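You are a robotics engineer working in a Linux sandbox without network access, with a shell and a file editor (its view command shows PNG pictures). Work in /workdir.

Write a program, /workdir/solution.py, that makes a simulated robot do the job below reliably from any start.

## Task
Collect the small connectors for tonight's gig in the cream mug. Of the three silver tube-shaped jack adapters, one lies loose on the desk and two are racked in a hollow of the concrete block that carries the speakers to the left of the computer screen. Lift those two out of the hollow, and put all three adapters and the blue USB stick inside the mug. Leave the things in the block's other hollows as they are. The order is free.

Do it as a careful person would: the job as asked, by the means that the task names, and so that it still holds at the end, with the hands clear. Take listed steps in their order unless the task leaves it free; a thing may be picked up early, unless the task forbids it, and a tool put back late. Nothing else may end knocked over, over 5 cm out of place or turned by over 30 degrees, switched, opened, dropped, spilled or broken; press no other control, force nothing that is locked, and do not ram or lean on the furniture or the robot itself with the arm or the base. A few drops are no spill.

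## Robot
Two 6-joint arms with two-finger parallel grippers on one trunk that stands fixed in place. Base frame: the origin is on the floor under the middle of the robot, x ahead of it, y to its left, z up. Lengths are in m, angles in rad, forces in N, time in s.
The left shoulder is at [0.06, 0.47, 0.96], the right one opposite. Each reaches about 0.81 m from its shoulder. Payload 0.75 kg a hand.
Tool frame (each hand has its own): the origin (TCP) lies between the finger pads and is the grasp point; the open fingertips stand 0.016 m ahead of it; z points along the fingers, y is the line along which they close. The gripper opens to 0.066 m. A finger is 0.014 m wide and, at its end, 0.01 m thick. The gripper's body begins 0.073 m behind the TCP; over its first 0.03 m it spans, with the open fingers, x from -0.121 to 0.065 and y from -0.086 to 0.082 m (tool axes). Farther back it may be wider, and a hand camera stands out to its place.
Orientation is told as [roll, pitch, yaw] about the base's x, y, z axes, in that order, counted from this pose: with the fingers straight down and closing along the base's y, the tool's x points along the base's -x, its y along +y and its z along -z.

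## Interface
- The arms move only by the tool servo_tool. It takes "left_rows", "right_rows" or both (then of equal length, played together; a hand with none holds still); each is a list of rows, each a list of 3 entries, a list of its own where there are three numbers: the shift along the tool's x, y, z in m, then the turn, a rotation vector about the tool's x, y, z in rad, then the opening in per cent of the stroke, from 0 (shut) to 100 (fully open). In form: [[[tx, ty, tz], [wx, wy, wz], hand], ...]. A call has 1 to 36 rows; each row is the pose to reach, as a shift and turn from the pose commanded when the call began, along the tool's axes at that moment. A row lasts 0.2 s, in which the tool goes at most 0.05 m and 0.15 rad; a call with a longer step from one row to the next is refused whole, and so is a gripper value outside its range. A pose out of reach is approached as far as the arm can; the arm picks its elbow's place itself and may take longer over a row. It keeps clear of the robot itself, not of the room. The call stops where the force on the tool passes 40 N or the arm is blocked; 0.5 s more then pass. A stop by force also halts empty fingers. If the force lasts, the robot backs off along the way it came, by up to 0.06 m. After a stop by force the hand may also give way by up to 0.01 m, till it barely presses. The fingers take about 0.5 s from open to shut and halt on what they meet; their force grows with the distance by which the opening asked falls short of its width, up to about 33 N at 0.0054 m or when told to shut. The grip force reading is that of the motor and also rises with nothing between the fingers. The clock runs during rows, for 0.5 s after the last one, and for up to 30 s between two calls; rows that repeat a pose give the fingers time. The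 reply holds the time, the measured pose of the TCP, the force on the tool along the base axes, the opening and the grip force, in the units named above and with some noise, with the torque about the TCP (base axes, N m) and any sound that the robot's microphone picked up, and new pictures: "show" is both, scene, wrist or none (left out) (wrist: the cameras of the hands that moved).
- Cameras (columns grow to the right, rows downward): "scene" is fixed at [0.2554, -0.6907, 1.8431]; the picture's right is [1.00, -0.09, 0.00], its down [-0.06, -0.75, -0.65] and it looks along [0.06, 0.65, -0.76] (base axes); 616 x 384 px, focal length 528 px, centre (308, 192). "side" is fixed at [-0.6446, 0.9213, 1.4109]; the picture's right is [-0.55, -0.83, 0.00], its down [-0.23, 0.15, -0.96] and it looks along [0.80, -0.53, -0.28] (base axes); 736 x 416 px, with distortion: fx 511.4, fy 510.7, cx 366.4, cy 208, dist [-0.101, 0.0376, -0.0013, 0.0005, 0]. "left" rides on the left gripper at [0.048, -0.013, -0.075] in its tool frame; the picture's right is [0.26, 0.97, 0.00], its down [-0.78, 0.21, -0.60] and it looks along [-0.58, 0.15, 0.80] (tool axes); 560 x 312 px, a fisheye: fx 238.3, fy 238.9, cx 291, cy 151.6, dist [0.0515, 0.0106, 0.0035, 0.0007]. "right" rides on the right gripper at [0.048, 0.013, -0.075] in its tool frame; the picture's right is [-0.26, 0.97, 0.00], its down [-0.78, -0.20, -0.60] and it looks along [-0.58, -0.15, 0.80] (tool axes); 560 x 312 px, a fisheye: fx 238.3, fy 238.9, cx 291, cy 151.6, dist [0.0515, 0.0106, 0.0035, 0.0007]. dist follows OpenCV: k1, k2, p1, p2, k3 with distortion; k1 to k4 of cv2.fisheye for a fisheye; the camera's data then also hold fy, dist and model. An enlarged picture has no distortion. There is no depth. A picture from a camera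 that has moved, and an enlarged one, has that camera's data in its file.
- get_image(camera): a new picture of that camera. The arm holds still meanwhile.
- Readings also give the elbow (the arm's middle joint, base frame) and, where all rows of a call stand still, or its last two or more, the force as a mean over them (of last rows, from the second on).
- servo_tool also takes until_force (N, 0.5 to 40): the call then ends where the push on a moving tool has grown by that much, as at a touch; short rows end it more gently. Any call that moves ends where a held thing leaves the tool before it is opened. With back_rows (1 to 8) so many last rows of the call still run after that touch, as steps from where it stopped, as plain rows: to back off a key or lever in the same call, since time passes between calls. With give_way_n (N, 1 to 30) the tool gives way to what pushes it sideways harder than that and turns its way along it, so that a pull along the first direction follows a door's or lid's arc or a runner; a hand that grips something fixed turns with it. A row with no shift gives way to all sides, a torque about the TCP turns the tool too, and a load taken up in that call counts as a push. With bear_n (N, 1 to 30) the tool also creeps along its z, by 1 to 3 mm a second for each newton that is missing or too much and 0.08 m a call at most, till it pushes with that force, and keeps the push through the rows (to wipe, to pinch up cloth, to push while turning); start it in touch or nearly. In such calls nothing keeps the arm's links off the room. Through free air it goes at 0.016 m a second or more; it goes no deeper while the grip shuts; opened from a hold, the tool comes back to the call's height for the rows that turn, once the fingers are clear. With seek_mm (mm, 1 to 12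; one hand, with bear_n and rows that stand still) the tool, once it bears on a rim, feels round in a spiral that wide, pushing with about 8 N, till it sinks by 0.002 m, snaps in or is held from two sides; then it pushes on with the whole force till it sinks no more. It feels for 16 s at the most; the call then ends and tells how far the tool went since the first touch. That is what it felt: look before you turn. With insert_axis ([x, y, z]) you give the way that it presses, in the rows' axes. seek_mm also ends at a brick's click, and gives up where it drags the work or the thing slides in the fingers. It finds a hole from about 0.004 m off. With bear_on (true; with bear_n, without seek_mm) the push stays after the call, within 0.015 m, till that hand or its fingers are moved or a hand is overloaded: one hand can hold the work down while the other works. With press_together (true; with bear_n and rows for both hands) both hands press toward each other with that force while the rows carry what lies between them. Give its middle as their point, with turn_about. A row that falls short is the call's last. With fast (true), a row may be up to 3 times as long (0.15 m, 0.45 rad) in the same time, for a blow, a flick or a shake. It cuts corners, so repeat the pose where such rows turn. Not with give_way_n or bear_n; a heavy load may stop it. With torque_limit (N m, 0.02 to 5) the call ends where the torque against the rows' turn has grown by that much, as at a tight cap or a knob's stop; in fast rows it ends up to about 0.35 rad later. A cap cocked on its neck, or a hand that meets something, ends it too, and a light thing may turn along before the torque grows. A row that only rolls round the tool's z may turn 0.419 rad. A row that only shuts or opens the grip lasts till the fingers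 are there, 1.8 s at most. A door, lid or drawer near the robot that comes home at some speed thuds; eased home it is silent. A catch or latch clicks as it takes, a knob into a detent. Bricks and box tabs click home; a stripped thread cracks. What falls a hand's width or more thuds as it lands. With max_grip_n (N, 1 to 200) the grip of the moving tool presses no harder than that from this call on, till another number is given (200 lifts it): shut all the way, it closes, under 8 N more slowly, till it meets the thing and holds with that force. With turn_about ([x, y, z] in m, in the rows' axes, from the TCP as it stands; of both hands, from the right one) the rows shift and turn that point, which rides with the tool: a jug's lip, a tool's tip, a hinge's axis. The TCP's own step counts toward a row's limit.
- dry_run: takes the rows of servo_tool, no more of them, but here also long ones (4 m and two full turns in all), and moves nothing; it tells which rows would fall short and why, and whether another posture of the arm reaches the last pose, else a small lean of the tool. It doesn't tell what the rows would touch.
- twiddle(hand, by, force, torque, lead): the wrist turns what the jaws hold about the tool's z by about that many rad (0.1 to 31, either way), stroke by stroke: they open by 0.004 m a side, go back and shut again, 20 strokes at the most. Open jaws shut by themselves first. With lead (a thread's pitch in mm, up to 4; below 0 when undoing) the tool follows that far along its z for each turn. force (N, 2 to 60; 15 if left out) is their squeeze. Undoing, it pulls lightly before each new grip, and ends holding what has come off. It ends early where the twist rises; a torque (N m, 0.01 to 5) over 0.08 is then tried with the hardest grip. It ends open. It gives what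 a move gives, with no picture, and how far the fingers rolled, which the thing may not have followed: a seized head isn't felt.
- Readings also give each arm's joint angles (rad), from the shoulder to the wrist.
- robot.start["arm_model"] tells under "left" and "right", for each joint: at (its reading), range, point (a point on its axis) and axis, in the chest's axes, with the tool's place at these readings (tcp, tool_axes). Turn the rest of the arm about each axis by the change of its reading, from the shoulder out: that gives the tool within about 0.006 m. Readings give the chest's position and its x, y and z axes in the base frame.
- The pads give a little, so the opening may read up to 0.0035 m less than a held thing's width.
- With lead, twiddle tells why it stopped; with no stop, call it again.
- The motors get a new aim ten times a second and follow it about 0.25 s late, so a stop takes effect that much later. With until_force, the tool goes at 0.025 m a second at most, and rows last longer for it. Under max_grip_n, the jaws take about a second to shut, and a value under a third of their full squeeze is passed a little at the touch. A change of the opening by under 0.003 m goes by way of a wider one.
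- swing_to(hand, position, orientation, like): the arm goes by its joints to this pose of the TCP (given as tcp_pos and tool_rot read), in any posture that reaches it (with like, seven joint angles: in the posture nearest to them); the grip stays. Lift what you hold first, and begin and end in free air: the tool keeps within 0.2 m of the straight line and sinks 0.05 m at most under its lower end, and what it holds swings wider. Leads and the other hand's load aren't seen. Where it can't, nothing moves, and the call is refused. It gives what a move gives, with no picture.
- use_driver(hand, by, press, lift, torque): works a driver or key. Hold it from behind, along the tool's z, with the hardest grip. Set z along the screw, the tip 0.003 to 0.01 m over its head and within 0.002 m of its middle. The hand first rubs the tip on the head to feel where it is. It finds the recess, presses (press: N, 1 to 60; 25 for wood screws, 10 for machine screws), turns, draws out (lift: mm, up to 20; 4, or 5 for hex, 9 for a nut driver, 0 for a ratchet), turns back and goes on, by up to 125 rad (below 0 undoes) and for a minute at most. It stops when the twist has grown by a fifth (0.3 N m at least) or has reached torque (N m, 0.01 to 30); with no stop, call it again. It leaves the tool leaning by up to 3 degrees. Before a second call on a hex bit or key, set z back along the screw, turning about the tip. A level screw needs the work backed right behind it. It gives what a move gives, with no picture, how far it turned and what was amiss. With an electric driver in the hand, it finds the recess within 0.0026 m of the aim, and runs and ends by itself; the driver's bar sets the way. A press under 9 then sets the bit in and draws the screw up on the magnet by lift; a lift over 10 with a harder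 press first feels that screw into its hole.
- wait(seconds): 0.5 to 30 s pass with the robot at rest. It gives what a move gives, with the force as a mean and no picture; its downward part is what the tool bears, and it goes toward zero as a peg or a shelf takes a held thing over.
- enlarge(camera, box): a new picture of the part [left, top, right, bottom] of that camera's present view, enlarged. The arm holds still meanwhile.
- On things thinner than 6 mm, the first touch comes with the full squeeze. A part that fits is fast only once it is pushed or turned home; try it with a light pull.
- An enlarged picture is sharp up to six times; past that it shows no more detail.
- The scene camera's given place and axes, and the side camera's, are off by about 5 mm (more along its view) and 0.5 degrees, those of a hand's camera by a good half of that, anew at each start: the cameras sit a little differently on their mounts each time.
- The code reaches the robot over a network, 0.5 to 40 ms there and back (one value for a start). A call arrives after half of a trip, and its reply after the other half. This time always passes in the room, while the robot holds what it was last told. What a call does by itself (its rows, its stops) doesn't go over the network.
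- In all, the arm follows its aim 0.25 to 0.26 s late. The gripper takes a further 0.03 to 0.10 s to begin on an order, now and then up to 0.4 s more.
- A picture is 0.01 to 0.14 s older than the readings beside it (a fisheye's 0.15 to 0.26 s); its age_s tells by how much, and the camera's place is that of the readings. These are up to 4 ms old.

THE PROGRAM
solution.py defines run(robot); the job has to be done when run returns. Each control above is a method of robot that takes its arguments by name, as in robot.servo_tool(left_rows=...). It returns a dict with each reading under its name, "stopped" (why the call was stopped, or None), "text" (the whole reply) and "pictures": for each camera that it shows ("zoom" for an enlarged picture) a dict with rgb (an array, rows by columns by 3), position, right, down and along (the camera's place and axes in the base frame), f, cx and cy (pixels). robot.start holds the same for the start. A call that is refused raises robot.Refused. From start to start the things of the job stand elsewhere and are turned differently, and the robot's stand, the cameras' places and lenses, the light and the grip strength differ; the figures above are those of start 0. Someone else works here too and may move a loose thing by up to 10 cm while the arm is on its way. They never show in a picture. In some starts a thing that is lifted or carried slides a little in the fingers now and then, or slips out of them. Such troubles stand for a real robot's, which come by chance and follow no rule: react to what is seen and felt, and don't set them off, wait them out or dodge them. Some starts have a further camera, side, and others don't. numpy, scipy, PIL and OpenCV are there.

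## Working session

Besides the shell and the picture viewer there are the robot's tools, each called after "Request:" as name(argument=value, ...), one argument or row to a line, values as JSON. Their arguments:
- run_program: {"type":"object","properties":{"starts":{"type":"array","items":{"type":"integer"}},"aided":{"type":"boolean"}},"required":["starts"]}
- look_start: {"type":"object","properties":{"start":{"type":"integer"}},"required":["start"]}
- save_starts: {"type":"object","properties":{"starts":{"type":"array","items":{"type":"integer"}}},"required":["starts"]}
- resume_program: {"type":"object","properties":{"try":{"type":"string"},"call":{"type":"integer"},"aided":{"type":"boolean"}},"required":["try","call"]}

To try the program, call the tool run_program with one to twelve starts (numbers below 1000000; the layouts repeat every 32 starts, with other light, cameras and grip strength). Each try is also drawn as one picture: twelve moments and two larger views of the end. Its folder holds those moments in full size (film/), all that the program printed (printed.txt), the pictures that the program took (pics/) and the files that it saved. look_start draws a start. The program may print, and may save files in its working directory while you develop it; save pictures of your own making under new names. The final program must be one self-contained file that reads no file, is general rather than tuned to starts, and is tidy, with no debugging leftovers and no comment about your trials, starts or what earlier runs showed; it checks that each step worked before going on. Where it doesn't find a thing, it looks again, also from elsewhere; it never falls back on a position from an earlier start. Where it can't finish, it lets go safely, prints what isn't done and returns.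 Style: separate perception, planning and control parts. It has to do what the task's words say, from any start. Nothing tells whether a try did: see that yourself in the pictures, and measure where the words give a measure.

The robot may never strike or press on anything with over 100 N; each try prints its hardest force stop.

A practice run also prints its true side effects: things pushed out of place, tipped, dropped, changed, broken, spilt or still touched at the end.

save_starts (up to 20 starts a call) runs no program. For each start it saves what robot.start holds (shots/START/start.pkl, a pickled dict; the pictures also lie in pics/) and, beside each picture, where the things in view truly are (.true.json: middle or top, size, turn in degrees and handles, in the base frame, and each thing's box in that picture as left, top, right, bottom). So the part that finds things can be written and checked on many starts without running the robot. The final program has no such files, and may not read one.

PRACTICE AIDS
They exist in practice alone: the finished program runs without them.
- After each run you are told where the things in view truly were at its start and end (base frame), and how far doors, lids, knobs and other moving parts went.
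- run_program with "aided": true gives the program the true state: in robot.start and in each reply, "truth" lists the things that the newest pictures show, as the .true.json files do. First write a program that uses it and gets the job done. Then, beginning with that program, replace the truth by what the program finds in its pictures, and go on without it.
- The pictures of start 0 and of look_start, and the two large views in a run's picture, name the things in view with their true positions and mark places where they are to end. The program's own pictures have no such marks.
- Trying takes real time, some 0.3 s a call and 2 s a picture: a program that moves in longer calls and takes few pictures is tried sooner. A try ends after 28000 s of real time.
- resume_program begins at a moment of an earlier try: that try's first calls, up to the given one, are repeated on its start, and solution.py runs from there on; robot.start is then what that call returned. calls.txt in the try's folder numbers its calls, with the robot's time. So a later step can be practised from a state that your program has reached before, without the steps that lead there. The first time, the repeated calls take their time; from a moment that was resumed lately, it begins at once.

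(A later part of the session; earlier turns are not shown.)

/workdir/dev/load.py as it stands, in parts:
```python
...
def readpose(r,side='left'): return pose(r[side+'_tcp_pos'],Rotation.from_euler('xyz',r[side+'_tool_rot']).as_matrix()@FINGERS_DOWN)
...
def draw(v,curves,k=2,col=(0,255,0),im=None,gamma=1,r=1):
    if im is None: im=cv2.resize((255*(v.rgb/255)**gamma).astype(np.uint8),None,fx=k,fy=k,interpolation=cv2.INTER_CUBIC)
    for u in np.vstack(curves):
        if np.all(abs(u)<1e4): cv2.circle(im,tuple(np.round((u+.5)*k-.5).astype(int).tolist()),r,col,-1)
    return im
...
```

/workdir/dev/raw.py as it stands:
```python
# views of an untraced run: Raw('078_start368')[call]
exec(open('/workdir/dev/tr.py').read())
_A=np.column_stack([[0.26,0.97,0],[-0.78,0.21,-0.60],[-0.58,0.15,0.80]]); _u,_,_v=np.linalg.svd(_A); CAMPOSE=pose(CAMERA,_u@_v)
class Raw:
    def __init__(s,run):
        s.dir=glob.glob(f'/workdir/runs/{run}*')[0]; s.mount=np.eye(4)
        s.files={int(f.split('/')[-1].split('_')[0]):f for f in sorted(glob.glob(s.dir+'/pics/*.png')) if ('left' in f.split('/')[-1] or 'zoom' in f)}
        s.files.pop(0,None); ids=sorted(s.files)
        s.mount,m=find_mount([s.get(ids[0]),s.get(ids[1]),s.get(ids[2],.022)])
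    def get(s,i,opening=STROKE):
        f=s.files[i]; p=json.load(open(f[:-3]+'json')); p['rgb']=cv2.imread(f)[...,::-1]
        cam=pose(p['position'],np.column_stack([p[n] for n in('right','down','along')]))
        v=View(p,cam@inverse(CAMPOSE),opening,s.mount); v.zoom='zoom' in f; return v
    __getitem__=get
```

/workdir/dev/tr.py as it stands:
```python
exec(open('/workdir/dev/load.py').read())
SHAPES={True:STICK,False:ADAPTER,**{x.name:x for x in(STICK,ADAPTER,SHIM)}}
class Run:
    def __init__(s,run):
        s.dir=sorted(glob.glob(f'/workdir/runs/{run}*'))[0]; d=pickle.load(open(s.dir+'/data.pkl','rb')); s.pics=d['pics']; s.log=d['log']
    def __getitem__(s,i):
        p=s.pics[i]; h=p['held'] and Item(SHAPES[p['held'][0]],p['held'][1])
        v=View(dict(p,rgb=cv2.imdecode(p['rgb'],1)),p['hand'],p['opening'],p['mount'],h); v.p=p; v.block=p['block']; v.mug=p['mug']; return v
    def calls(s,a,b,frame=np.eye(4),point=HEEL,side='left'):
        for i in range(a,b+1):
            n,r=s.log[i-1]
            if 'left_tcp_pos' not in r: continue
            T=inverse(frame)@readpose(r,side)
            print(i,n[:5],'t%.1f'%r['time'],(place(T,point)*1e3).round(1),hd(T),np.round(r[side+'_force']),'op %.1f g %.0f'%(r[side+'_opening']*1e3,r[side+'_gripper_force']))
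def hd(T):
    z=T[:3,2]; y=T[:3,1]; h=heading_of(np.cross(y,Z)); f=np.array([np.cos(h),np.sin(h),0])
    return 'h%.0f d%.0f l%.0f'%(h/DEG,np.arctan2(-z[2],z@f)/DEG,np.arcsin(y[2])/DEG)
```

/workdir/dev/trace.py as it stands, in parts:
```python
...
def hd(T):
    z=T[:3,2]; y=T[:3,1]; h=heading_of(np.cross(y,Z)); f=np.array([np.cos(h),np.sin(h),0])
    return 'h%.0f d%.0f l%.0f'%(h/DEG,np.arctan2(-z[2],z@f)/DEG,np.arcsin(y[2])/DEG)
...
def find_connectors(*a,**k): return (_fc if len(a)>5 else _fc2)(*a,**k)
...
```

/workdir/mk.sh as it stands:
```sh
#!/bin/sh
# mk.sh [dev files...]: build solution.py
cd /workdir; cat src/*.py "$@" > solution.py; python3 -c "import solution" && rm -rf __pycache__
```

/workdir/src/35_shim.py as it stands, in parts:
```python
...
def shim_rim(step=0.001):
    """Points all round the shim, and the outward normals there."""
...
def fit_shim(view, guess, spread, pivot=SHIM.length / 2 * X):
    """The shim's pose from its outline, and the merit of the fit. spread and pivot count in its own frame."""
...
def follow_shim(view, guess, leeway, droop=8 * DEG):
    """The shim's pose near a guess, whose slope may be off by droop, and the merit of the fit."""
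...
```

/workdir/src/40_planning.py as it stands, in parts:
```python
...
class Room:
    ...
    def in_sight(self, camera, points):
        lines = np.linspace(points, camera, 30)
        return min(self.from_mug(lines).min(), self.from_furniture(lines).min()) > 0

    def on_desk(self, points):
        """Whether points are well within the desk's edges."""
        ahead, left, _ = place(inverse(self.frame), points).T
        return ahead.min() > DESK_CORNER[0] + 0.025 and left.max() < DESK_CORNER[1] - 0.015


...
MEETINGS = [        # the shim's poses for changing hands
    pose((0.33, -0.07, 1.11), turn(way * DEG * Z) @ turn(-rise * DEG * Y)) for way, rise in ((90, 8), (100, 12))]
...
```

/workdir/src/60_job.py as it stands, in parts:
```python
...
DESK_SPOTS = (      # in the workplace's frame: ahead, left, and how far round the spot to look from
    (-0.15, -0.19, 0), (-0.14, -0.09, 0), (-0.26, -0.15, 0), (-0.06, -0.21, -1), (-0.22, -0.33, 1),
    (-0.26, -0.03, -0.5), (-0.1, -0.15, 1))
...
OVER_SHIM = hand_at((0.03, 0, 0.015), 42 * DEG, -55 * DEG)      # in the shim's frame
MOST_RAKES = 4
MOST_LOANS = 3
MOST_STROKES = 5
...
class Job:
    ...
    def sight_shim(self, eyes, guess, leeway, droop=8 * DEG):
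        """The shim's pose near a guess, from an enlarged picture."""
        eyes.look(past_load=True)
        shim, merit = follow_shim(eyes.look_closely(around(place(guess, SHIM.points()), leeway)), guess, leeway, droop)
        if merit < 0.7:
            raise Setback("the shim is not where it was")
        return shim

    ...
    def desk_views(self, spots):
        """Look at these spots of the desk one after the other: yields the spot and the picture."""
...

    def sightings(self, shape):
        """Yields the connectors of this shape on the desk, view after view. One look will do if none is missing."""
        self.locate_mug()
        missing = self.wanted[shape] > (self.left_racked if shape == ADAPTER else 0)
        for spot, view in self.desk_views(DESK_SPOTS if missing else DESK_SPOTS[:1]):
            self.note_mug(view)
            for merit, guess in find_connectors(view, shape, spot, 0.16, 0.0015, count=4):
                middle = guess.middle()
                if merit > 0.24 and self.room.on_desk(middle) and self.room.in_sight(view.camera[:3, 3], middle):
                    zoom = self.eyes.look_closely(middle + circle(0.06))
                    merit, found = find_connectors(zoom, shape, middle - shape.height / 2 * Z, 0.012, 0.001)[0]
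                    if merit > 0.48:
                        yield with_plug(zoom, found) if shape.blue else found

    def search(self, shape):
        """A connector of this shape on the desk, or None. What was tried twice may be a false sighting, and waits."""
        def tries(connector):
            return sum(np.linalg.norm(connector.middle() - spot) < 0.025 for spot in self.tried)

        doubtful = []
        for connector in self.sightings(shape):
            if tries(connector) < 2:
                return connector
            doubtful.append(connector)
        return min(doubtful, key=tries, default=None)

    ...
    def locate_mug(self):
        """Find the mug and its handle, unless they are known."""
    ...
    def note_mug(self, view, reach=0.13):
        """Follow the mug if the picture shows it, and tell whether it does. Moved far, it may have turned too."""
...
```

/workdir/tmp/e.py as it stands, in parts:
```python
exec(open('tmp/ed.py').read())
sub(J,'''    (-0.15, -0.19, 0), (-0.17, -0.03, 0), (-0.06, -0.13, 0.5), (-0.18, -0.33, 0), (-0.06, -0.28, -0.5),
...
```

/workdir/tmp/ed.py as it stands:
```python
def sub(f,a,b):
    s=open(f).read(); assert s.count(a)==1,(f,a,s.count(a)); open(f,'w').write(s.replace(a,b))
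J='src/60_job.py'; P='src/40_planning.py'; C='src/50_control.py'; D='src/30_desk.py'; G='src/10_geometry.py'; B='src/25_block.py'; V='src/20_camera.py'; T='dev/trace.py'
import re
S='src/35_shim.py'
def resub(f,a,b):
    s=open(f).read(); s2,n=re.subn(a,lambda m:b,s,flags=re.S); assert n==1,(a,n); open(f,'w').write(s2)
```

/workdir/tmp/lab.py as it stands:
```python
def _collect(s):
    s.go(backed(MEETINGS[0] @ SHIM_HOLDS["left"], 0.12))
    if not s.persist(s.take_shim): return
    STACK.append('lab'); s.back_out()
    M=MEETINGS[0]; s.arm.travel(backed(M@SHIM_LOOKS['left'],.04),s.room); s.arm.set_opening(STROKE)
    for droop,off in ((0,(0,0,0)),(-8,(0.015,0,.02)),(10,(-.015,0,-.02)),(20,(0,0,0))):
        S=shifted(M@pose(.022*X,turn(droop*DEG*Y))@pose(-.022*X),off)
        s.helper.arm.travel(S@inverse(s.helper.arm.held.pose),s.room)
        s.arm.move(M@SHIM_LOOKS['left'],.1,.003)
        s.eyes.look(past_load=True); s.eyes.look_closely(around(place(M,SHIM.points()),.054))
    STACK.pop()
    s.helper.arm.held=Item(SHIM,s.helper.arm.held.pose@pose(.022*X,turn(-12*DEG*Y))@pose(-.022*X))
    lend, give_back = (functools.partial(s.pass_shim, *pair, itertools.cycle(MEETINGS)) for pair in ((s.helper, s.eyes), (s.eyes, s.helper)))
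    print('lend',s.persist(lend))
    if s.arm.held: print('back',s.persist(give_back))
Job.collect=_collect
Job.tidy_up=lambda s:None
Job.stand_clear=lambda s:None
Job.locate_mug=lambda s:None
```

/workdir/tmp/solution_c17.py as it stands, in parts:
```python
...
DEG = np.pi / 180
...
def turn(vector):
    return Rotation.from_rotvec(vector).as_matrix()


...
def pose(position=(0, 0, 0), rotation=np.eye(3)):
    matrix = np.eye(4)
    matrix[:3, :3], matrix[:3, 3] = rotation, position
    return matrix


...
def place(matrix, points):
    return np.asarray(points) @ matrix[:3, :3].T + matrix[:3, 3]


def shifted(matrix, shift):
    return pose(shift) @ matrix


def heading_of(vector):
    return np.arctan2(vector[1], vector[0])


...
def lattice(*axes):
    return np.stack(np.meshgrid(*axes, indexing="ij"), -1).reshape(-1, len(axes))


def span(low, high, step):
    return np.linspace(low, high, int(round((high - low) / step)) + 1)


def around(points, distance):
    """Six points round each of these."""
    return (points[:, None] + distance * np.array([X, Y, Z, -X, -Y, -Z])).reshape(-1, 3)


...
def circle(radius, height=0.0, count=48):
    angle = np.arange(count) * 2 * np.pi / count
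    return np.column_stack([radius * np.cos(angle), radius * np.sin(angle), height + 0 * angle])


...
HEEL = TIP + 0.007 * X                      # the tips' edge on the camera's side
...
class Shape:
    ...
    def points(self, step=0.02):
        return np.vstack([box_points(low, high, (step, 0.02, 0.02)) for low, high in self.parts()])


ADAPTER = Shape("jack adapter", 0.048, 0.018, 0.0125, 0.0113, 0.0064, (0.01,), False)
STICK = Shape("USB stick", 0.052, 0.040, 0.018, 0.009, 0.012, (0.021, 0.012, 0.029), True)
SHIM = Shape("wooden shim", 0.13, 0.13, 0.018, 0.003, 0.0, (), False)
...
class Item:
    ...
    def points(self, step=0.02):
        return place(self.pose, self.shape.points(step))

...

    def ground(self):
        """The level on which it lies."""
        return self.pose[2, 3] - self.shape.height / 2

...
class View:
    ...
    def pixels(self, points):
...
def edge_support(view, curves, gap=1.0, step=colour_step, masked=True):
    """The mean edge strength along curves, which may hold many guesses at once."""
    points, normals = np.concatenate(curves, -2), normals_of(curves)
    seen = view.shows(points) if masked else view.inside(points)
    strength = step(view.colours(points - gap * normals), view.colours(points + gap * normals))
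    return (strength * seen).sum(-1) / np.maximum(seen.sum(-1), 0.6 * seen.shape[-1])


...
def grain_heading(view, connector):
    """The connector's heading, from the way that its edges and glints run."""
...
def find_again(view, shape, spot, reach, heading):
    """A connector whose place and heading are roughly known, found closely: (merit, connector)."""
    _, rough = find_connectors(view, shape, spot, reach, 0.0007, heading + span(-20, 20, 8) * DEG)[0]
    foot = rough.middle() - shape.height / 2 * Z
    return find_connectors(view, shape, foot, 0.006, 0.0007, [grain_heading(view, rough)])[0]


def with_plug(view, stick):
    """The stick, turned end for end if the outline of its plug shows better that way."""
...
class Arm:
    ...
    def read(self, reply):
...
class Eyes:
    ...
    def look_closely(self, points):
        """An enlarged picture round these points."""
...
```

```bash
cd /workdir; pkill -f ghosts.py; awk '$3=="ghost" && $6>0.25' tmp/ghosts.txt | tail; awk '$3=="TRUE" && $5<0.49 && $1!="081_start385"' tmp/ghosts.txt; python - <<'E'
exec(open('tmp/ed.py').read())
resub(J,r'    def sightings\(self, shape\):.*?    def sight_connector','''    def sightings(self, shape):
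        """Yields the connectors of this shape on the desk with their merits. One look will do if none is missing."""
        self.locate_mug()
        missing = self.wanted[shape] > (self.left_racked if shape == ADAPTER else 0)
        for spot, view in self.desk_views(DESK_SPOTS if missing else DESK_SPOTS[:1]):
            self.note_mug(view)
            for merit, guess in find_connectors(view, shape, spot, 0.16, 0.0015, count=4):
                middle = guess.middle()
                if merit > FAINT and self.room.on_desk(middle) and self.room.in_sight(view.camera[:3, 3], middle):
                    zoom = self.eyes.look_closely(middle + circle(0.06))
                    merit, found = find_connectors(zoom, shape, guess.foot(), 0.012, 0.001)[0]
                    if merit > CLEAR or (missing and merit > FAINT and stands_out(zoom, found)):
                        yield merit, with_plug(zoom, found) if shape.blue else found

    def search(self, shape):
        """A connector of this shape on the desk, or None. A faint sighting waits, and so does one tried twice."""
        doubtful = []
        for merit, connector in self.sightings(shape):
            tries = sum(np.linalg.norm(connector.middle() - spot) < 0.025 for spot in self.tried)
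            if merit > CLEAR and tries < 2:
                return connector
            doubtful.append((tries - merit, connector))
        return min(doubtful, key=lambda pair: pair[0], default=(0, None))[1]

    def sight_connector''')
sub(J,'''MOST_RAKES = 4
''','''FAINT, CLEAR = 0.24, 0.48       # merits of a connector's sighting
MOST_RAKES = 4
''')
sub(G,'''    def ground(self):
        """The level on which it lies."""
''','''    def foot(self):
        """The point under its middle."""
        return self.middle() - self.shape.height / 2 * Z

    def ground(self):
        """The level on which it lies."""
''')
sub(D,'''    foot = rough.middle() - shape.height / 2 * Z
    return find_connectors(view, shape, foot, 0.006, 0.0007, [grain_heading(view, rough)])[0]
''','''    return find_connectors(view, shape, rough.foot(), 0.006, 0.0007, [grain_heading(view, rough)])[0]


def stands_out(view, connector):
    """Whether a closer search bears out a connector whose colour shows only faintly, as it does in the shade."""
    return find_again(view, connector.shape, connector.foot(), 0.006, heading_of(connector.pose[:3, 0]))[0] > 0.35
''')
E
./mk.sh dev/trace.py tmp/lab.py; awk 'length>120' src/*.py
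```

```text
078_start368 150 ghost 0.45 0.56 0.48 [  5. -33.] furn 12
078_start368 165 ghost 0.45 0.61 0.49 [  5. -31.] furn 11
078_start368 180 ghost 0.41 0.55 0.50 [ -2. -32.] furn 9
078_start368 195 ghost 0.46 0.61 0.49 [  5. -33.] furn 12
079_start368 34 ghost 0.45 0.19 0.27 [  3. -54.] furn 16
079_start368 78 ghost 0.45 0.17 0.26 [  2. -53.] furn 15
078_start368 144 TRUE  0.29 0.31 0.38 [-218. -111.] furn 138
078_start368 160 TRUE  0.30 0.31 0.38 [-220. -111.] furn 140
078_start368 176 TRUE  0.28 0.31 0.38 [-220. -111.] furn 139
078_start368 191 TRUE  0.31 0.33 0.39 [-220. -111.] furn 138
080_start24 14 TRUE  0.41 0.46 0.47 [-161. -121.] furn 107
079_start368 20 TRUE  0.29 0.33 0.39 [-220. -113.] furn 141
071_start351 53 TRUE  0.48 0.44 0.54 [ -17. -152.] furn 108
071_start351 55 TRUE  0.52 0.42 0.69 [ -45. -145.] furn 96
```

Request:
run_program(
  starts=[383,382,300],
  aided=true,
)

```text
start 383: the program ran to its end; ended at 324 s after 169 calls; force stops 0; side effects: wooden shim was pushed out of place; wooden shim is still touched; picture: runs/083_start383/film.png
truly, at the start (base frame, m): jack adapter middle [0.642, 0.383, 1.0], turned -58.0 degrees; mug middle [0.409, -0.005, 0.847], turned -67.0 degrees; jack adapter middle [0.664, 0.35, 1.0], turned -60.0 degrees; jack adapter middle [0.474, 0.23, 0.806], turned -90.0 degrees; usb stick middle [0.546, 0.17, 0.804], turned -90.0 degrees; ctrl key middle [0.44, -0.189, 0.807], slid to -0.0 (shut 0.0, open 0.002); fn key middle [0.439, -0.213, 0.807], slid to -0.0 (shut 0.0, open 0.002); shift key middle [0.458, -0.199, 0.809], slid to -0.0 (shut 0.0, open 0.002); alt key middle [0.439, -0.236, 0.807], slid to -0.0 (shut 0.0, open 0.002); caps key middle [0.476, -0.195, 0.81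], slid to -0.0 (shut 0.0, open 0.002); z key middle [0.457, -0.229, 0.809], slid to -0.0 (shut 0.0, open 0.002); a key middle [0.475, -0.221, 0.81], slid to -0.0 (shut 0.0, open 0.002); tab key middle [0.494, -0.193, 0.812], slid to -0.0 (shut 0.0, open 0.002); x key middle [0.456, -0.248, 0.809], slid to -0.0 (shut 0.0, open 0.002); s key middle [0.475, -0.239, 0.81], slid to -0.0 (shut 0.0, open 0.002); q key middle [0.493, -0.216, 0.812], slid to -0.0 (shut 0.0, open 0.002)
truly, at the end (base frame, m): jack adapter middle [0.642, 0.383, 1.0], turned -58.0 degrees; mug middle [0.409, -0.005, 0.847], turned -67.0 degrees; jack adapter middle [0.664, 0.35, 1.0], turned -60.0 degrees; jack adapter middle [0.474, 0.23, 0.806], turned -90.0 degrees; usb stick middle [0.546, 0.17, 0.804], turned -90.0 degrees; wooden shim middle [0.344, 0.006, 1.137], turned -88.0 degrees; ctrl key middle [0.44, -0.189, 0.807], slid to -0.0 (shut 0.0, open 0.002); interface mute button middle [0.575, -0.065, 0.836], slid to -0.0 (shut 0.0, open 0.002); interface link button middle [0.575, -0.029, 0.836], slid to -0.0 (shut 0.0, open 0.002); shift key middle [0.458, -0.199, 0.809], slid to -0.0 (shut 0.0, open 0.002); fn key middle [0.439, -0.213, 0.807], slid to -0.0 (shut 0.0, open 0.002); caps key middle [0.476, -0.195, 0.81], slid to -0.0 (shut 0.0, open 0.002); tab key middle [0.494, -0.193, 0.812], slid to -0.0 (shut 0.0, open 0.002); interface level dial middle [0.588, -0.131, 0.846], turned to 130.0 degrees (shut 0.0, open 270.0); interface phase button middle [0.605, -0.065, 0.842], slid to -0.0 (shut 0.0, open 0.002); alt key middle [0.439, -0.236, 0.807], slid to -0.0 (shut 0.0, open 0.002)
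truly, parts that move: ctrl key slides from 0 (shut) to 2 (open) mm: -0 at the start, -0 to -0 on the way, -0 at the end; fn key slides from 0 (shut) to 2 (open) mm: -0 at the start, -0 to -0 on the way, -0 at the end; shift key slides from 0 (shut) to 2 (open) mm: -0 at the start, -0 to -0 on the way, -0 at the end; alt key slides from 0 (shut) to 2 (open) mm: -0 at the start, -0 to -0 on the way, -0 at the end; caps key slides from 0 (shut) to 2 (open) mm: -0 at the start, -0 to -0 on the way, -0 at the end; z key slides from 0 (shut) to 2 (open) mm: -0 at the start, -0 to -0 on the way, -0 at the end; a key slides from 0 (shut) to 2 (open) mm: -0 at the start, -0 to -0 on the way, -0 at the end; tab key slides from 0 (shut) to 2 (open) mm: -0 at the start, -0 to -0 on the way, -0 at the end
lend True
back True
Not seen to go into the mug: 3 x jack adapter, 1 x USB stick.
The wooden shim was not seen back on the shelf.
The mug was not seen standing in its place.
calls 169 pics 40 cpu 49

start 382: the program crashed; ended at 112 s after 49 calls; force stops 0; side effects: wooden shim tipped; wooden shim was pushed out of place; picture: runs/083_start382/film.png
truly, at the start (base frame, m): jack adapter middle [0.592, 0.283, 1.0], turned -58.0 degrees; mug middle [0.355, -0.003, 0.847], turned 172.0 degrees; jack adapter middle [0.614, 0.25, 1.0], turned -60.0 degrees; jack adapter middle [0.424, 0.13, 0.806], turned -90.0 degrees; usb stick middle [0.496, 0.07, 0.804], turned -90.0 degrees; interface link button middle [0.525, -0.129, 0.836], slid to -0.0 (shut 0.0, open 0.002); ctrl key middle [0.39, -0.289, 0.807], slid to -0.0 (shut 0.0, open 0.002); interface mute button middle [0.525, -0.164, 0.836], slid to -0.0 (shut 0.0, open 0.002); piano e 2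 key middle [0.342, -0.096, 0.73], turned to -0.0 degrees (shut 0.0, open 3.0); piano f 2 key middle [0.341, -0.119, 0.73], turned to -0.0 degrees (shut 0.0, open 3.0); piano d 2 key middle [0.343, -0.072, 0.731], turned to -0.0 degrees (shut 0.0, open 3.0); piano g 2 key middle [0.342, -0.142, 0.73], turned to -0.0 degrees (shut 0.0, open 3.0); piano c 2 key middle [0.342, -0.048, 0.73], turned to -0.0 degrees (shut 0.0, open 3.0); shift key middle [0.408, -0.299, 0.809], slid to -0.0 (shut 0.0, open 0.002); piano a 2 key middle [0.342, -0.167, 0.73], turned to -0.0 degrees (shut 0.0, open 3.0); fn key middle [0.389, -0.313, 0.807], slid to -0.0 (shut 0.0, open 0.002)
truly, at the end (base frame, m): jack adapter middle [0.592, 0.283, 1.0], turned -58.0 degrees; mug middle [0.355, -0.003, 0.847], turned 172.0 degrees; jack adapter middle [0.614, 0.25, 1.0], turned -60.0 degrees; jack adapter middle [0.424, 0.13, 0.806], turned -90.0 degrees; usb stick middle [0.496, 0.07, 0.804], turned -90.0 degrees; wooden shim middle [0.598, -0.215, 0.973], turned -129.0 degrees; leather pick pouch middle [0.705, -0.202, 0.982], turned -172.0 degrees; interface pad button middle [0.585, -0.166, 0.848], slid to -0.0 (shut 0.0, open 0.002); interface phase button middle [0.555, -0.165, 0.842], slid to -0.0 (shut 0.0, open 0.002); interface 48v button middle [0.586, -0.13, 0.848], slid to -0.0 (shut 0.0, open 0.002); interface level dial middle [0.538, -0.231, 0.846], turned to 130.0 degrees (shut 0.0, open 270.0); interface cut button middle [0.556, -0.129, 0.842], slid to -0.0 (shut 0.0, open 0.002); grey backup drive middle [0.725, -0.345, 0.986], turned -100.0 degrees; interface mute button middle [0.525, -0.164, 0.836], slid to -0.0 (shut 0.0, open 0.002); interface link button middle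 [0.525, -0.129, 0.836], slid to -0.0 (shut 0.0, open 0.002); audio interface middle [0.581, -0.187, 0.83], turned -91.0 degrees
truly, parts that move: interface link button slides from 0 (shut) to 2 (open) mm: -0 at the start, -0 to -0 on the way, -0 at the end; ctrl key slides from 0 (shut) to 2 (open) mm: -0 at the start, -0 to -0 on the way, -0 at the end; interface mute button slides from 0 (shut) to 2 (open) mm: -0 at the start, -0 to -0 on the way, -0 at the end; piano e 2 key turns from 0 (shut) to 3 (open) degrees: -0 at the start, -0 to -0 on the way, -0 at the end; piano f 2 key turns from 0 (shut) to 3 (open) degrees: -0 at the start, -0 to -0 on the way, -0 at the end; piano d 2 key turns from 0 (shut) to 3 (open) degrees: -0 at the start, -0 to -0 on the way, -0 at the end; piano g 2 key turns from 0 (shut) to 3 (open) degrees: -0 at the start, -0 to -0 on the way, -0 at the end; piano c 2 key turns from 0 (shut) to 3 (open) degrees: -0 at the start, -0 to -0 on the way, -0 at the end
calls 49 pics 10 cpu 20
Traceback (most recent call last):
  File "solution.py", line 2291, in run
    try: JOB.run()
         ~~~~~~~^^
  File "solution.py", line 1640, in run
    self.collect()
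    ~~~~~~~~~~~~^^
  File "solution.py", line 2302, in _collect
    s.helper.arm.travel(S@inverse(s.helper.arm.held.pose),s.room)
    ~~~~~~~~~~~~~~~~~~~^^^^^^^^^^^^^^^^^^^^^^^^^^^^^^^^^^^^^^^^^^
  File "solution.py", line 1513, in travel
    self.follow(route[1:])
    ~~~~~~~~~~~^^^^^^^^^^^
  File "solution.py", line 1485, in follow
    self.send(in_rows(commands))
    ~~~~~~~~~^^^^^^^^^^^^^^^^^^^
  File "solution.py", line 1463, in send
    raise Setback(f"the {lost.shape.name} has slipped out of the fingers")
<run_path>.Setback: the wooden shim has slipped out of the fingers

start 300: the program ran to its end; ended at 301 s after 159 calls; force stops 0; side effects: wooden shim was pushed out of place; wooden shim is still touched; picture: runs/083_start300/film.png
truly, at the start (base frame, m): jack adapter middle [0.692, 0.283, 1.0], turned -58.0 degrees; mug middle [0.456, -0.052, 0.847], turned -32.0 degrees; jack adapter middle [0.714, 0.25, 1.0], turned -60.0 degrees; jack adapter middle [0.524, 0.13, 0.806], turned -90.0 degrees; usb stick middle [0.596, 0.07, 0.804], turned -90.0 degrees; ctrl key middle [0.49, -0.289, 0.807], slid to -0.0 (shut 0.0, open 0.002); fn key middle [0.489, -0.313, 0.807], slid to -0.0 (shut 0.0, open 0.002); shift key middle [0.508, -0.299, 0.809], slid to -0.0 (shut 0.0, open 0.002); alt key middle [0.489, -0.336, 0.807], slid to -0.0 (shut 0.0, open 0.002); caps key middle [0.526, -0.295, 0.81], slid to -0.0 (shut 0.0, open 0.002); z key middle [0.507, -0.329, 0.809], slid to -0.0 (shut 0.0, open 0.002); a key middle [0.525, -0.321, 0.81], slid to -0.0 (shut 0.0, open 0.002); piano a 2 key middle [0.442, -0.167, 0.73], turned to -0.0 degrees (shut 0.0, open 3.0); tab key middle [0.544, -0.293, 0.812], slid to -0.0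 (shut 0.0, open 0.002); piano b 2 key middle [0.441, -0.19, 0.73], turned to -0.0 degrees (shut 0.0, open 3.0); piano g 2 key middle [0.442, -0.142, 0.73], turned to -0.0 degrees (shut 0.0, open 3.0)
truly, at the end (base frame, m): jack adapter middle [0.692, 0.283, 1.0], turned -58.0 degrees; mug middle [0.456, -0.052, 0.847], turned -32.0 degrees; jack adapter middle [0.714, 0.25, 1.0], turned -60.0 degrees; jack adapter middle [0.524, 0.13, 0.806], turned -90.0 degrees; usb stick middle [0.596, 0.07, 0.804], turned -90.0 degrees; wooden shim middle [0.315, -0.009, 1.11], turned -93.0 degrees; piano c 2 key middle [0.442, -0.048, 0.73], turned to -0.0 degrees (shut 0.0, open 3.0); piano d 2 key middle [0.443, -0.072, 0.731], turned to -0.0 degrees (shut 0.0, open 3.0); piano e 2 key middle [0.442, -0.096, 0.73], turned to -0.0 degrees (shut 0.0, open 3.0); recorder record button middle [0.622, 0.242, 0.875], slid to -0.0 (shut 0.0, open 0.002); piano f 2 key middle [0.441, -0.119, 0.73], turned to -0.0 degrees (shut 0.0, open 3.0); recorder play button middle [0.618, 0.26, 0.875], slid to -0.0 (shut 0.0, open 0.002); recorder check button middle [0.614, 0.278, 0.875], slid to -0.0 (shut 0.0, open 0.002); piano g 2 key middle [0.442, -0.142, 0.73], turned to -0.0 degrees (shut 0.0, open 3.0); recorder new button middle [0.61, 0.296, 0.875], slid to -0.0 (shut 0.0, open 0.002); piano a 2 key middle [0.442, -0.167, 0.73], turned to -0.0 degrees (shut 0.0, open 3.0)
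truly, parts that move: ctrl key slides from 0 (shut) to 2 (open) mm: -0 at the start, -0 to -0 on the way, -0 at the end; fn key slides from 0 (shut) to 2 (open) mm: -0 at the start, -0 to -0 on the way, -0 at the end; shift key slides from 0 (shut) to 2 (open) mm: -0 at the start, -0 to -0 on the way, -0 at the end; alt key slides from 0 (shut) to 2 (open) mm: -0 at the start, -0 to -0 on the way, -0 at the end; caps key slides from 0 (shut) to 2 (open) mm: -0 at the start, -0 to -0 on the way, -0 at the end; z key slides from 0 (shut) to 2 (open) mm: -0 at the start, -0 to -0 on the way, -0 at the end; a key slides from 0 (shut) to 2 (open) mm: -0 at the start, -0 to -0 on the way, -0 at the end; piano a 2 key turns from 0 (shut) to 3 (open) degrees: -0 at the start, -0 to -0 on the way, -0 at the end
lend True
back True
Not seen to go into the mug: 3 x jack adapter, 1 x USB stick.
The wooden shim was not seen back on the shelf.
The mug was not seen standing in its place.
calls 159 pics 40 cpu 51
```

```bash
cd /workdir; tail -n +8 runs/083_start382/trace.txt | cut -c1-260; grep -A40 pass_shim runs/083_start383/trace.txt | grep -v follow_shim | cut -c1-200 | head -30;  grep -A40 pass_shim runs/083_start300/trace.txt | cut -c1-200 | head -30; cat > tmp/an083.py <<'E'
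exec(open('dev/tr.py').read())
T=[]
for run in ('083_start383','083_start300'):
    r=Run(run); ids=[i for i,p in enumerate(r.pics) if p['tag']=='lab' and p.get('model')!='fisheye']
    row=[]
    for j in ids:
        v=r[j]; t=time.process_time(); S,m=follow_shim(v,MEETINGS[0],.054,24*DEG)
        tr=[x for x in v.p['truth'] if x['name']=='wooden shim']
        print(run,j,'%.2f'%m,(place(S,.065*X)*1e3).round(),'h%.1f p%.1f r%.1f'%(heading_of(S[:3,0])/DEG,np.arcsin(S[2,0])/DEG,np.arcsin(S[2,1])/DEG),tr and (np.round(np.array(tr[0]['centre'])*1e3),tr[0]['yaw'],tr[0]['tilt']),'%.1fs'%(time.process_time()-t))
        im=draw(v,[v.pixels(place(S,shim_rim(.006)[0]))],1,gamma=.8)
        row.append(cv2.resize(im,(280,280),interpolation=cv2.INTER_AREA)[::-1,::-1])
    T+=[np.hstack(row)]
cv2.imwrite('tmp/z.png',np.vstack(T)[...,::-1])
E
python tmp/an083.py
```

```text
23   follow_shim p6 0.99 0.9s
23   sight_shim p6 [ 643.2 -282.4  976.2] h75.3 p6.0 r0.6 | in hand [-22.6  80.9  79.1   0.1   1.3 -53.9]
23   plan_rake p6 (None, 'hold 0.007') 0.0s
23   plan_shim_grip p6 h0 d40 l0 0.008 0.0s
27   follow_shim p8 0.89 1.1s
27   sight_shim p8 [ 643.6 -271.5  987.3] h72.4 p3.1 r0.6 | in hand [-98.1 -10.3  56.5   0.   -2.5   2.7]
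27   plan_shim_grip p8 h0 d40 l0 0.010 0.0s
40   touch_down p9 981.3 F [19. -2. 12.]
43   grip_shim p9 op 16.9 j[ 592  283 1000] y-58 t90 m[355  -3 847] y172 t0 j[ 614  250 1000] y-60 t90 j[424 130 806] y-90 t90 u[496  70 804] y-90 t90 w[ 647 -215  974] y-102 t0 l[ 705 -202  982] y-172 t0
48 STOP stopped in row 10 (right hand): the held thing left the tool; the commanded pose is now the measured one 
119 pass_shim
125   sight_shim p25 [ 295.4  -91.3 1083.5] h87.9 p-6.0 r-0.6 | in hand [ 94.5 -30.3 -63.8   0.8 -13.9   2.3]
130   sight_shim p27 [ 295.5  -97.3 1088.3] h88.0 p-5.8 r-1.6 | in hand [76.5  1.1 -4.1  1.6  0.3 -0.3]
135   sight_shim p29 [ 298.7  -96.5 1090.7] h87.9 p-5.8 r-2.2 | in hand [35.5  2.7 -2.6  0.8 -0.1 -0.2]
138   sight_shim p31 [ 301.1  -96.1 1093.2] h88.0 p-5.7 r-2.4 | in hand [-0.1  1.6 -2.1  0.6  0.1 -0.1]
142   grip_shim p31 op 16.8 j[ 642  383 1000] y-58 t90 m[409  -5 847] y-67 t0 j[ 664  350 1000] y-60 t90 j[474 230 806] y-90 t90 u[546 170 804] y-90 t90 w[ 327  -18 1101] y-87 t9
144 pass_shim
150   sight_shim p33 [ 351.1  -42.3 1138.9] h93.1 p7.5 r-1.4 | in hand [-107.1   26.4   37.8    1.4   -0.    -3.3]
155   sight_shim p35 [ 348.2  -52.5 1138.1] h92.7 p6.5 r-0.7 | in hand [-44.   -3.3  43.7  -0.8  -1.1   0.5]
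161   sight_shim p37 [ 348.4  -57.8 1137.4] h92.6 p6.8 r1.1 | in hand [-22.2  -0.1  22.   -2.1   0.4   0.4]
165   sight_shim p39 [ 349.4  -59.3 1136.9] h92.2 p6.8 r2.7 | in hand [ 1.5  0.3  1.  -1.7 -0.1  0.8]
167   grip_shim p39 op 16.9 j[ 642  383 1000] y-58 t90 m[409  -5 847] y-67 t0 j[ 664  350 1000] y-60 t90 j[474 230 806] y-90 t90 u[546 170 804] y-90 t90 w[ 344    6 1136] y-88 t5
112 pass_shim
118   follow_shim p25 0.93 11.5s
118   sight_shim p25 [ 348.8  -65.  1128.3] h94.3 p-12.0 r-0.5 | in hand [  86.    15.2 -103.8    0.4  -20.1   -4.4]
124   follow_shim p27 0.99 0.5s
124   sight_shim p27 [ 358.5  -65.3 1127.6] h95.7 p-11.4 r-1.1 | in hand [72.   8.5 -0.5  1.2  0.7 -1.7]
127   follow_shim p29 0.99 0.4s
127   sight_shim p29 [ 355.6  -63.9 1125. ] h95.6 p-11.5 r-1.1 | in hand [32.8 -1.8  0.9  0.  -0.3  0.1]
130   follow_shim p31 0.95 0.3s
130   sight_shim p31 [ 353.6  -64.3 1124.6] h95.5 p-11.4 r-1.1 | in hand [ 0.6 -2.6  0.5  0.3 -0.   0.1]
134   grip_shim p31 op 16.8 j[ 692  283 1000] y-58 t90 m[456 -52 847] y-32 t0 j[ 714  250 1000] y-60 t90 j[524 130 806] y-90 t90 u[596  70 804] y-90 t90 w[ 330   -9 1105] y-89 t10
136 pass_shim
142   follow_shim p33 0.92 11.8s
142   sight_shim p33 [ 315.7  -62.  1090.4] h85.1 p9.1 r0.4 | in hand [-78.4 -22.1  87.4   0.1   0.9   4.8]
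147   follow_shim p35 0.95 0.6s
147   sight_shim p35 [ 313.4  -65.6 1090.2] h85.6 p9.1 r1.2 | in hand [-50.3  -0.6  44.7  -0.8   0.   -0.3]
151   follow_shim p37 0.94 0.4s
151   sight_shim p37 [ 311.9  -65.7 1091. ] h85.7 p8.9 r1.4 | in hand [-26.8  -1.8  21.7  -0.3  -0.2  -0.3]
154   follow_shim p39 0.90 0.4s
154   sight_shim p39 [ 309.8  -66.5 1092.4] h85.9 p8.8 r1.7 | in hand [ 1.  -1.  -1.3 -0.3 -0.1 -0.2]
157   grip_shim p39 op 16.9 j[ 692  283 1000] y-58 t90 m[456 -52 847] y-32 t0 j[ 714  250 1000] y-60 t90 j[524 130 806] y-90 t90 u[596  70 804] y-90 t90 w[ 315   -9 1110] y-93 t10
083_start383 17 0.96 [ 293.  -22. 1079.] h89.6 p5.5 r-0.4 (array([ 324.,  -14., 1104.]), -86.0, 3) 13.7s
083_start383 19 0.97 [ 305.  -25. 1103.] h89.9 p12.3 r-0.1 (array([ 338.,  -16., 1128.]), -87.0, 10) 12.1s
083_start383 21 0.78 [ 285.    8. 1048.] h86.8 p-9.2 r0.2 (array([ 312.,  -20., 1080.]), -87.0, 8) 11.8s
083_start383 23 1.00 [ 298.  -32. 1074.] h86.8 p-14.2 r-1.3 (array([ 329.,  -23., 1098.]), -88.0, 18) 11.7s
083_start300 17 0.94 [ 346.    2. 1128.] h94.7 p0.8 r-0.3 (array([ 332.,   -6., 1117.]), -88.0, 3) 11.7s
083_start300 19 0.73 [ 362.  -36. 1155.] h97.3 p-12.4 r0.3 (array([ 344.,   -7., 1145.]), -88.0, 11) 12.1s
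083_start300 21 0.95 [ 329.    1. 1092.] h94.9 p-10.3 r-0.1 (array([ 313.,  -10., 1084.]), -88.0, 8) 11.7s
083_start300 23 0.75 [ 345.  -13. 1108.] h94.0 p-14.6 r-0.3 (array([ 329.,  -13., 1099.]), -88.0, 18) 12.1s
```

View /workdir/tmp/z.png

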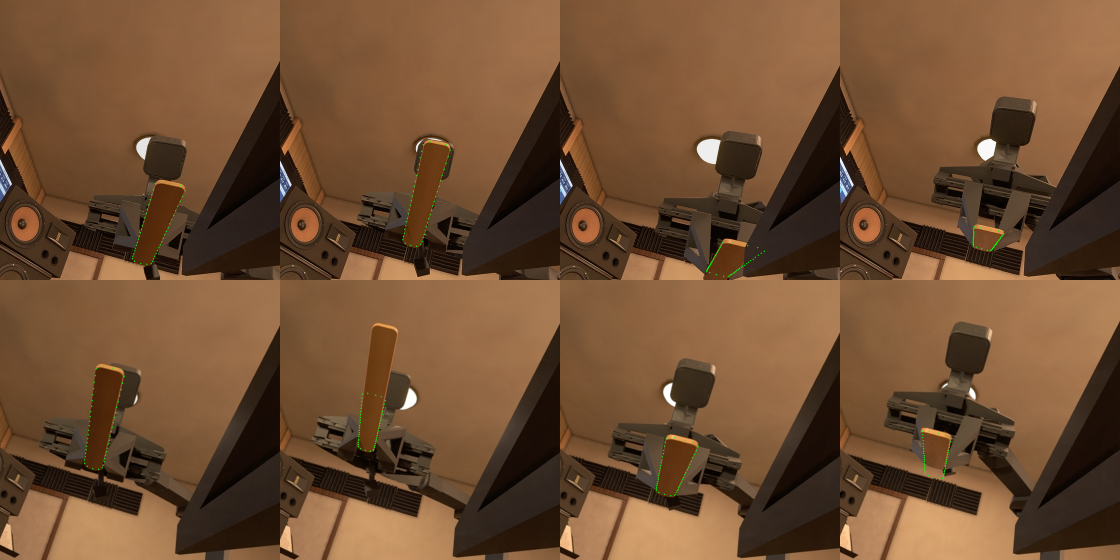

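```bash
cd /workdir; python - <<'E'
exec(open('tmp/ed.py').read())
sub(J,'''        shim, merit = follow_shim(eyes.look_closely(around(place(guess, SHIM.points()), leeway)), guess, leeway, droop)
''','''        zoom = eyes.look_closely(around(place(guess, SHIM.points()), leeway + droop * SHIM.length / 2))
        shim, merit = follow_shim(zoom, guess, leeway, droop)
''')
resub(S,r'    gap, trials = 0.002 \* view.focal.*?    return max\(fits, key=lambda fit: fit\[1\]\)\n','''    gap, fits = 0.002 * view.focal[0] / np.linalg.norm(middle - camera), []
    for pitch in span(-droop, droop, 4 * DEG):
        trials = []
        for nearer, yaw in lattice(span(-leeway, leeway, 0.018), span(-8, 8, 4) * DEG):
            trial = pose(middle - nearer * sight, guess[:3, :3] @ turn((0, pitch, yaw))) @ pose(-SHIM.length / 2 * X)
            support = edge_support(view, [view.pixels(place(trial, edges) + shifts[:, None])], gap, shim_step)
            trials.append((support.max(), shifted(trial, shifts[support.argmax()])))
        trials.sort(key=lambda pair: -pair[0])
        fits += [fit_shim(view, trial, [0.01] * 3 + [0.04, 0.07, 0.07]) for _, trial in trials[:3]]
    return max(fits, key=lambda fit: fit[1])
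''')
E
./mk.sh dev/trace.py; python tmp/an083.py & cat > tmp/a.py <<'E'
exec(open('dev/tr.py').read())
for run in ('083_start382','083_start383','083_start300'):
  r=Run(run); k=[i for i,(n,x) in enumerate(r.log) if x.get('right_opening',1)<.019 and x.get('right_opening',0)>.01][0]+1
  print(run)
  for i in range(k-3,k+7):
    if i>len(r.log): break
    n,x=r.log[i-1]
    if 'right_tcp_pos' not in x: continue
    T=readpose(x,'right'); w=[t for t in x.get('truth',[]) if t['name']=='wooden shim']
    print(i,n[:5],'t%.1f'%x['time'],(place(T,HEEL)*1e3).round(1),hd(T),np.round(x['right_force']),'op %.1f g %.0f'%(x['right_opening']*1e3,x['right_gripper_force']),w and (np.round(np.array(w[0]['centre'])*1e3),w[0]['yaw'],w[0]['tilt']))
E
python tmp/a.py; wait; grep -n "STOP\|EXC" runs/082_start382/trace.txt
```

```text
083_start382
40 servo t96.8 [ 645.5 -253.6  982. ] h72 d36 l1 [19. -2. 12.] op 40.5 g 1 (array([ 645., -215.,  973.]), -104.0, 0)
41 servo t98.2 [ 644.7 -252.9  981.8] h73 d36 l1 [-11.  -4.   5.] op 27.9 g 3 (array([ 645., -215.,  973.]), -104.0, 0)
42 servo t99.7 [ 645.  -253.1  981.8] h72 d35 l1 [17. -3. 14.] op 27.3 g 2 (array([ 645., -215.,  973.]), -104.0, 0)
43 servo t101.0 [ 645.2 -252.8  981.9] h72 d35 l1 [ 8. -2.  9.] op 16.9 g 32 (array([ 647., -215.,  974.]), -102.0, 0)
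44 servo t102.8 [ 644.3 -251.4  994.8] h73 d35 l1 [-20.   0.  -7.] op 16.9 g 33 (array([ 647., -213.,  986.]), -102.0, 0)
45 servo t104.9 [ 633.7 -280.6 1047.4] h73 d35 l1 [-4. -0. -3.] op 16.9 g 33 (array([ 637., -244., 1038.]), -102.0, 1)
46 servo t107.9 [ 633.8 -280.7 1048.1] h73 d35 l1 [-3. -0. -1.] op 16.9 g 34 (array([ 638., -244., 1039.]), -102.0, 0)
47 servo t109.0 [ 633.9 -280.7 1048.2] h73 d35 l1 [-2. -1. -2.] op 16.9 g 33 (array([ 638., -244., 1039.]), -102.0, 0)
48 servo t111.5 [ 565.9 -181.6 1078.8] h78 d34 l1 [-22.  -4.  -8.] op 0.0 g 25 (array([ 598., -215.,  973.]), -129.0, 180)
49 swing t112.2 [ 566.2 -182.1 1079.2] h77 d34 l1 [-13.  -2.  -8.] op 0.0 g 25 (array([ 598., -215.,  973.]), -129.0, 180)
083_start383
96 servo t201.7 [ 650.3 -132.5  977.4] h66 d35 l-1 [-11.  -6.   5.] op 39.7 g 0 (array([ 651., -100.,  973.]), -111.0, 0)
97 servo t203.1 [ 651.8 -133.9  977.7] h66 d35 l-1 [-19.  -8.   3.] op 26.0 g 2 (array([ 655., -101.,  973.]), -108.0, 0)
98 servo t204.6 [ 652.4 -133.6  977.5] h66 d35 l-1 [ 4. -4. 11.] op 26.2 g 2 (array([ 655., -101.,  973.]), -108.0, 0)
99 servo t206.0 [ 648.5 -128.2  977.7] h67 d34 l-1 [-1. -2. 11.] op 16.9 g 33 (array([653., -96., 974.]), -109.0, 0)
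100 servo t207.7 [ 648.9 -127.8  986.8] h67 d34 l-1 [ 6.  2. -0.] op 16.8 g 32 (array([654., -96., 982.]), -110.0, 0)
101 servo t210.0 [ 635.5 -159.2 1039.8] h67 d34 l-1 [ 1. -0. -1.] op 16.8 g 33 (array([ 642., -128., 1035.]), -110.0, 0)
102 servo t213.0 [ 635.4 -158.8 1040.4] h67 d34 l-1 [-1. -1. -2.] op 16.8 g 33 (array([ 641., -127., 1036.]), -110.0, 0)
103 servo t214.1 [ 635.3 -158.6 1040.6] h67 d34 l-1 [-1. -1. -3.] op 16.8 g 33 (array([ 641., -127., 1036.]), -110.0, 0)
104 servo t219.1 [ 329.9  -44.7 1107. ] h90 d32 l0 [8. 8. 6.] op 16.8 g 33 (array([ 324.,  -14., 1105.]), -86.0, 3)
105 servo t220.9 [ 329.6  -45.1 1106. ] h90 d32 l0 [8. 7. 4.] op 16.8 g 33 (array([ 324.,  -14., 1104.]), -86.0, 3)
083_start300
89 servo t182.5 [ 691.9 -238.   971.8] h56 d40 l-1 [ 4. -1.  9.] op 39.6 g 0 (array([ 702., -200.,  973.]), -110.0, 0)
90 servo t183.6 [ 694.3 -240.   971.5] h56 d39 l-1 [16.  0. 11.] op 25.8 g 0 (array([ 703., -201.,  973.]), -106.0, 0)
91 servo t185.1 [ 695.4 -240.1  971.1] h55 d38 l-1 [13. -0. 13.] op 24.7 g 0 (array([ 704., -201.,  973.]), -105.0, 0)
92 servo t186.5 [ 696.5 -241.3  971.2] h55 d38 l-1 [ 7.  0. 10.] op 16.8 g 32 (array([ 721., -204.,  974.]), -124.0, 1)
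93 servo t188.6 [ 695.8 -239.9  979.2] h55 d38 l-1 [8. 1. 1.] op 16.8 g 33 (array([ 720., -203.,  981.]), -123.0, 1)
94 servo t190.8 [ 676.1 -264.2 1032.9] h56 d38 l-1 [ 2.  0. -1.] op 16.8 g 33 (array([ 700., -227., 1035.]), -123.0, 1)
95 servo t193.7 [ 676.2 -264.4 1033.3] h56 d38 l-1 [ 2.  0. -0.] op 16.8 g 32 (array([ 700., -228., 1035.]), -123.0, 1)
96 servo t194.8 [ 676.3 -264.4 1033.4] h56 d38 l-1 [ 2.  0. -1.] op 16.8 g 33 (array([ 700., -228., 1035.]), -123.0, 1)
97 servo t200.2 [ 332.9  -46.9 1108.4] h90 d32 l-0 [4. 3. 1.] op 16.8 g 33 (array([ 332.,   -6., 1117.]), -88.0, 3)
98 servo t202.2 [ 332.4  -47.  1108.4] h90 d32 l-0 [-0.  2. -2.] op 16.8 g 33 (array([ 332.,   -6., 1117.]), -88.0, 3)
083_start383 17 0.96 [ 293.  -22. 1079.] h89.6 p5.5 r-0.4 (array([ 324.,  -14., 1104.]), -86.0, 3) 14.7s
083_start383 19 0.99 [ 305.  -24. 1102.] h89.8 p12.2 r-0.2 (array([ 338.,  -16., 1128.]), -87.0, 10) 13.3s
083_start383 21 0.97 [ 274.  -35. 1080.] h83.0 p-21.6 r-1.2 (array([ 312.,  -20., 1080.]), -87.0, 8) 13.3s
083_start383 23 1.00 [ 298.  -32. 1074.] h86.8 p-14.2 r-1.3 (array([ 329.,  -23., 1098.]), -88.0, 18) 13.1s
083_start300 17 0.94 [ 346.    3. 1127.] h94.7 p0.5 r-0.2 (array([ 332.,   -6., 1117.]), -88.0, 3) 12.7s
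083_start300 19 0.81 [ 356.   11. 1148.] h95.5 p6.1 r-0.7 (array([ 344.,   -7., 1145.]), -88.0, 11) 11.6s
083_start300 21 0.95 [ 329.    1. 1092.] h94.9 p-10.3 r-0.1 (array([ 313.,  -10., 1084.]), -88.0, 8) 11.6s
083_start300 23 0.75 [ 345.  -13. 1108.] h94.0 p-14.6 r-0.3 (array([ 329.,  -13., 1099.]), -88.0, 18) 11.1s
17:46 STOP stopped in row 8 (right hand): the held thing left the tool; the commanded pose is now the measured one 
18:47 EXC in take_shim Setback('the wooden shim has slipped out of the fingers')
30:76 EXC in grip_shim Setback('the fingers did not get the shim')
```

```bash
cd /workdir; cat runs/081_start385/printed.txt; wc -l runs/081_start385/calls.txt; sed -n 135,190p runs/081_start385/calls.txt | cut -c1-110 | awk '{printf "%s | ", $0} END {print ""}' | cut -c1-3000; cat > tmp/lab.py <<'E'
_init=Job.__init__
def _i(s,r):
    _init(s,r); s.wanted={ADAPTER:1,STICK:0}
Job.__init__=_i
E
./mk.sh dev/trace.py tmp/lab.py
```

```text
A jack adapter is in the mug.
A jack adapter is in the mug.
Setback: the jack adapter is not where it was
A USB stick is in the mug.
Not seen to go into the mug: 1 x jack adapter.
383 runs/081_start385/calls.txt
135 222.1 s enlarge | 136 226.7 s servo_tool | 137 231.5 s servo_tool | 138 233.0 s servo_tool | 139 234.1 s servo_tool | 140 234.1 s get_image | 141 238.0 s enlarge | 142 249.0 s servo_tool | 143 249.0 s get_image | 144 251.7 s servo_tool | 145 254.0 s servo_tool | 146 254.0 s get_image | 147 256.7 s servo_tool | 148 258.2 s servo_tool | 149 259.8 s servo_tool | 150 259.8 s get_image | 151 262.9 s servo_tool | 152 270.3 s servo_tool | 153 271.6 s servo_tool | 154 271.7 s get_image | 155 275.6 s enlarge | 156 280.7 s servo_tool | 157 281.9 s servo_tool | 158 281.9 s get_image | 159 286.0 s enlarge | 160 290.4 s servo_tool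 | 161 291.5 s servo_tool | 162 291.5 s get_image | 163 299.5 s servo_tool | 164 300.6 s servo_tool | 165 300.6 s get_image | 166 310.6 s servo_tool | 167 311.7 s servo_tool | 168 311.7 s get_image | 169 321.5 s servo_tool | 170 322.6 s servo_tool | 171 322.6 s get_image | 172 331.9 s servo_tool | 173 333.4 s servo_tool | 174 334.9 s servo_tool | 175 336.1 s servo_tool | 176 336.1 s get_image | 177 339.7 s enlarge | 178 344.7 s servo_tool | 179 345.9 s servo_tool | 180 345.9 s get_image | 181 350.6 s enlarge | 182 357.1 s servo_tool | 183 358.6 s servo_tool | 184 359.7 s servo_tool | 185 359.8 s get_image | 186 364.7 s enlarge | 187 369.6 s servo_tool | 188 370.8 s servo_tool | 189 370.8 s get_image | 190 373.7 s enlarge | 
```

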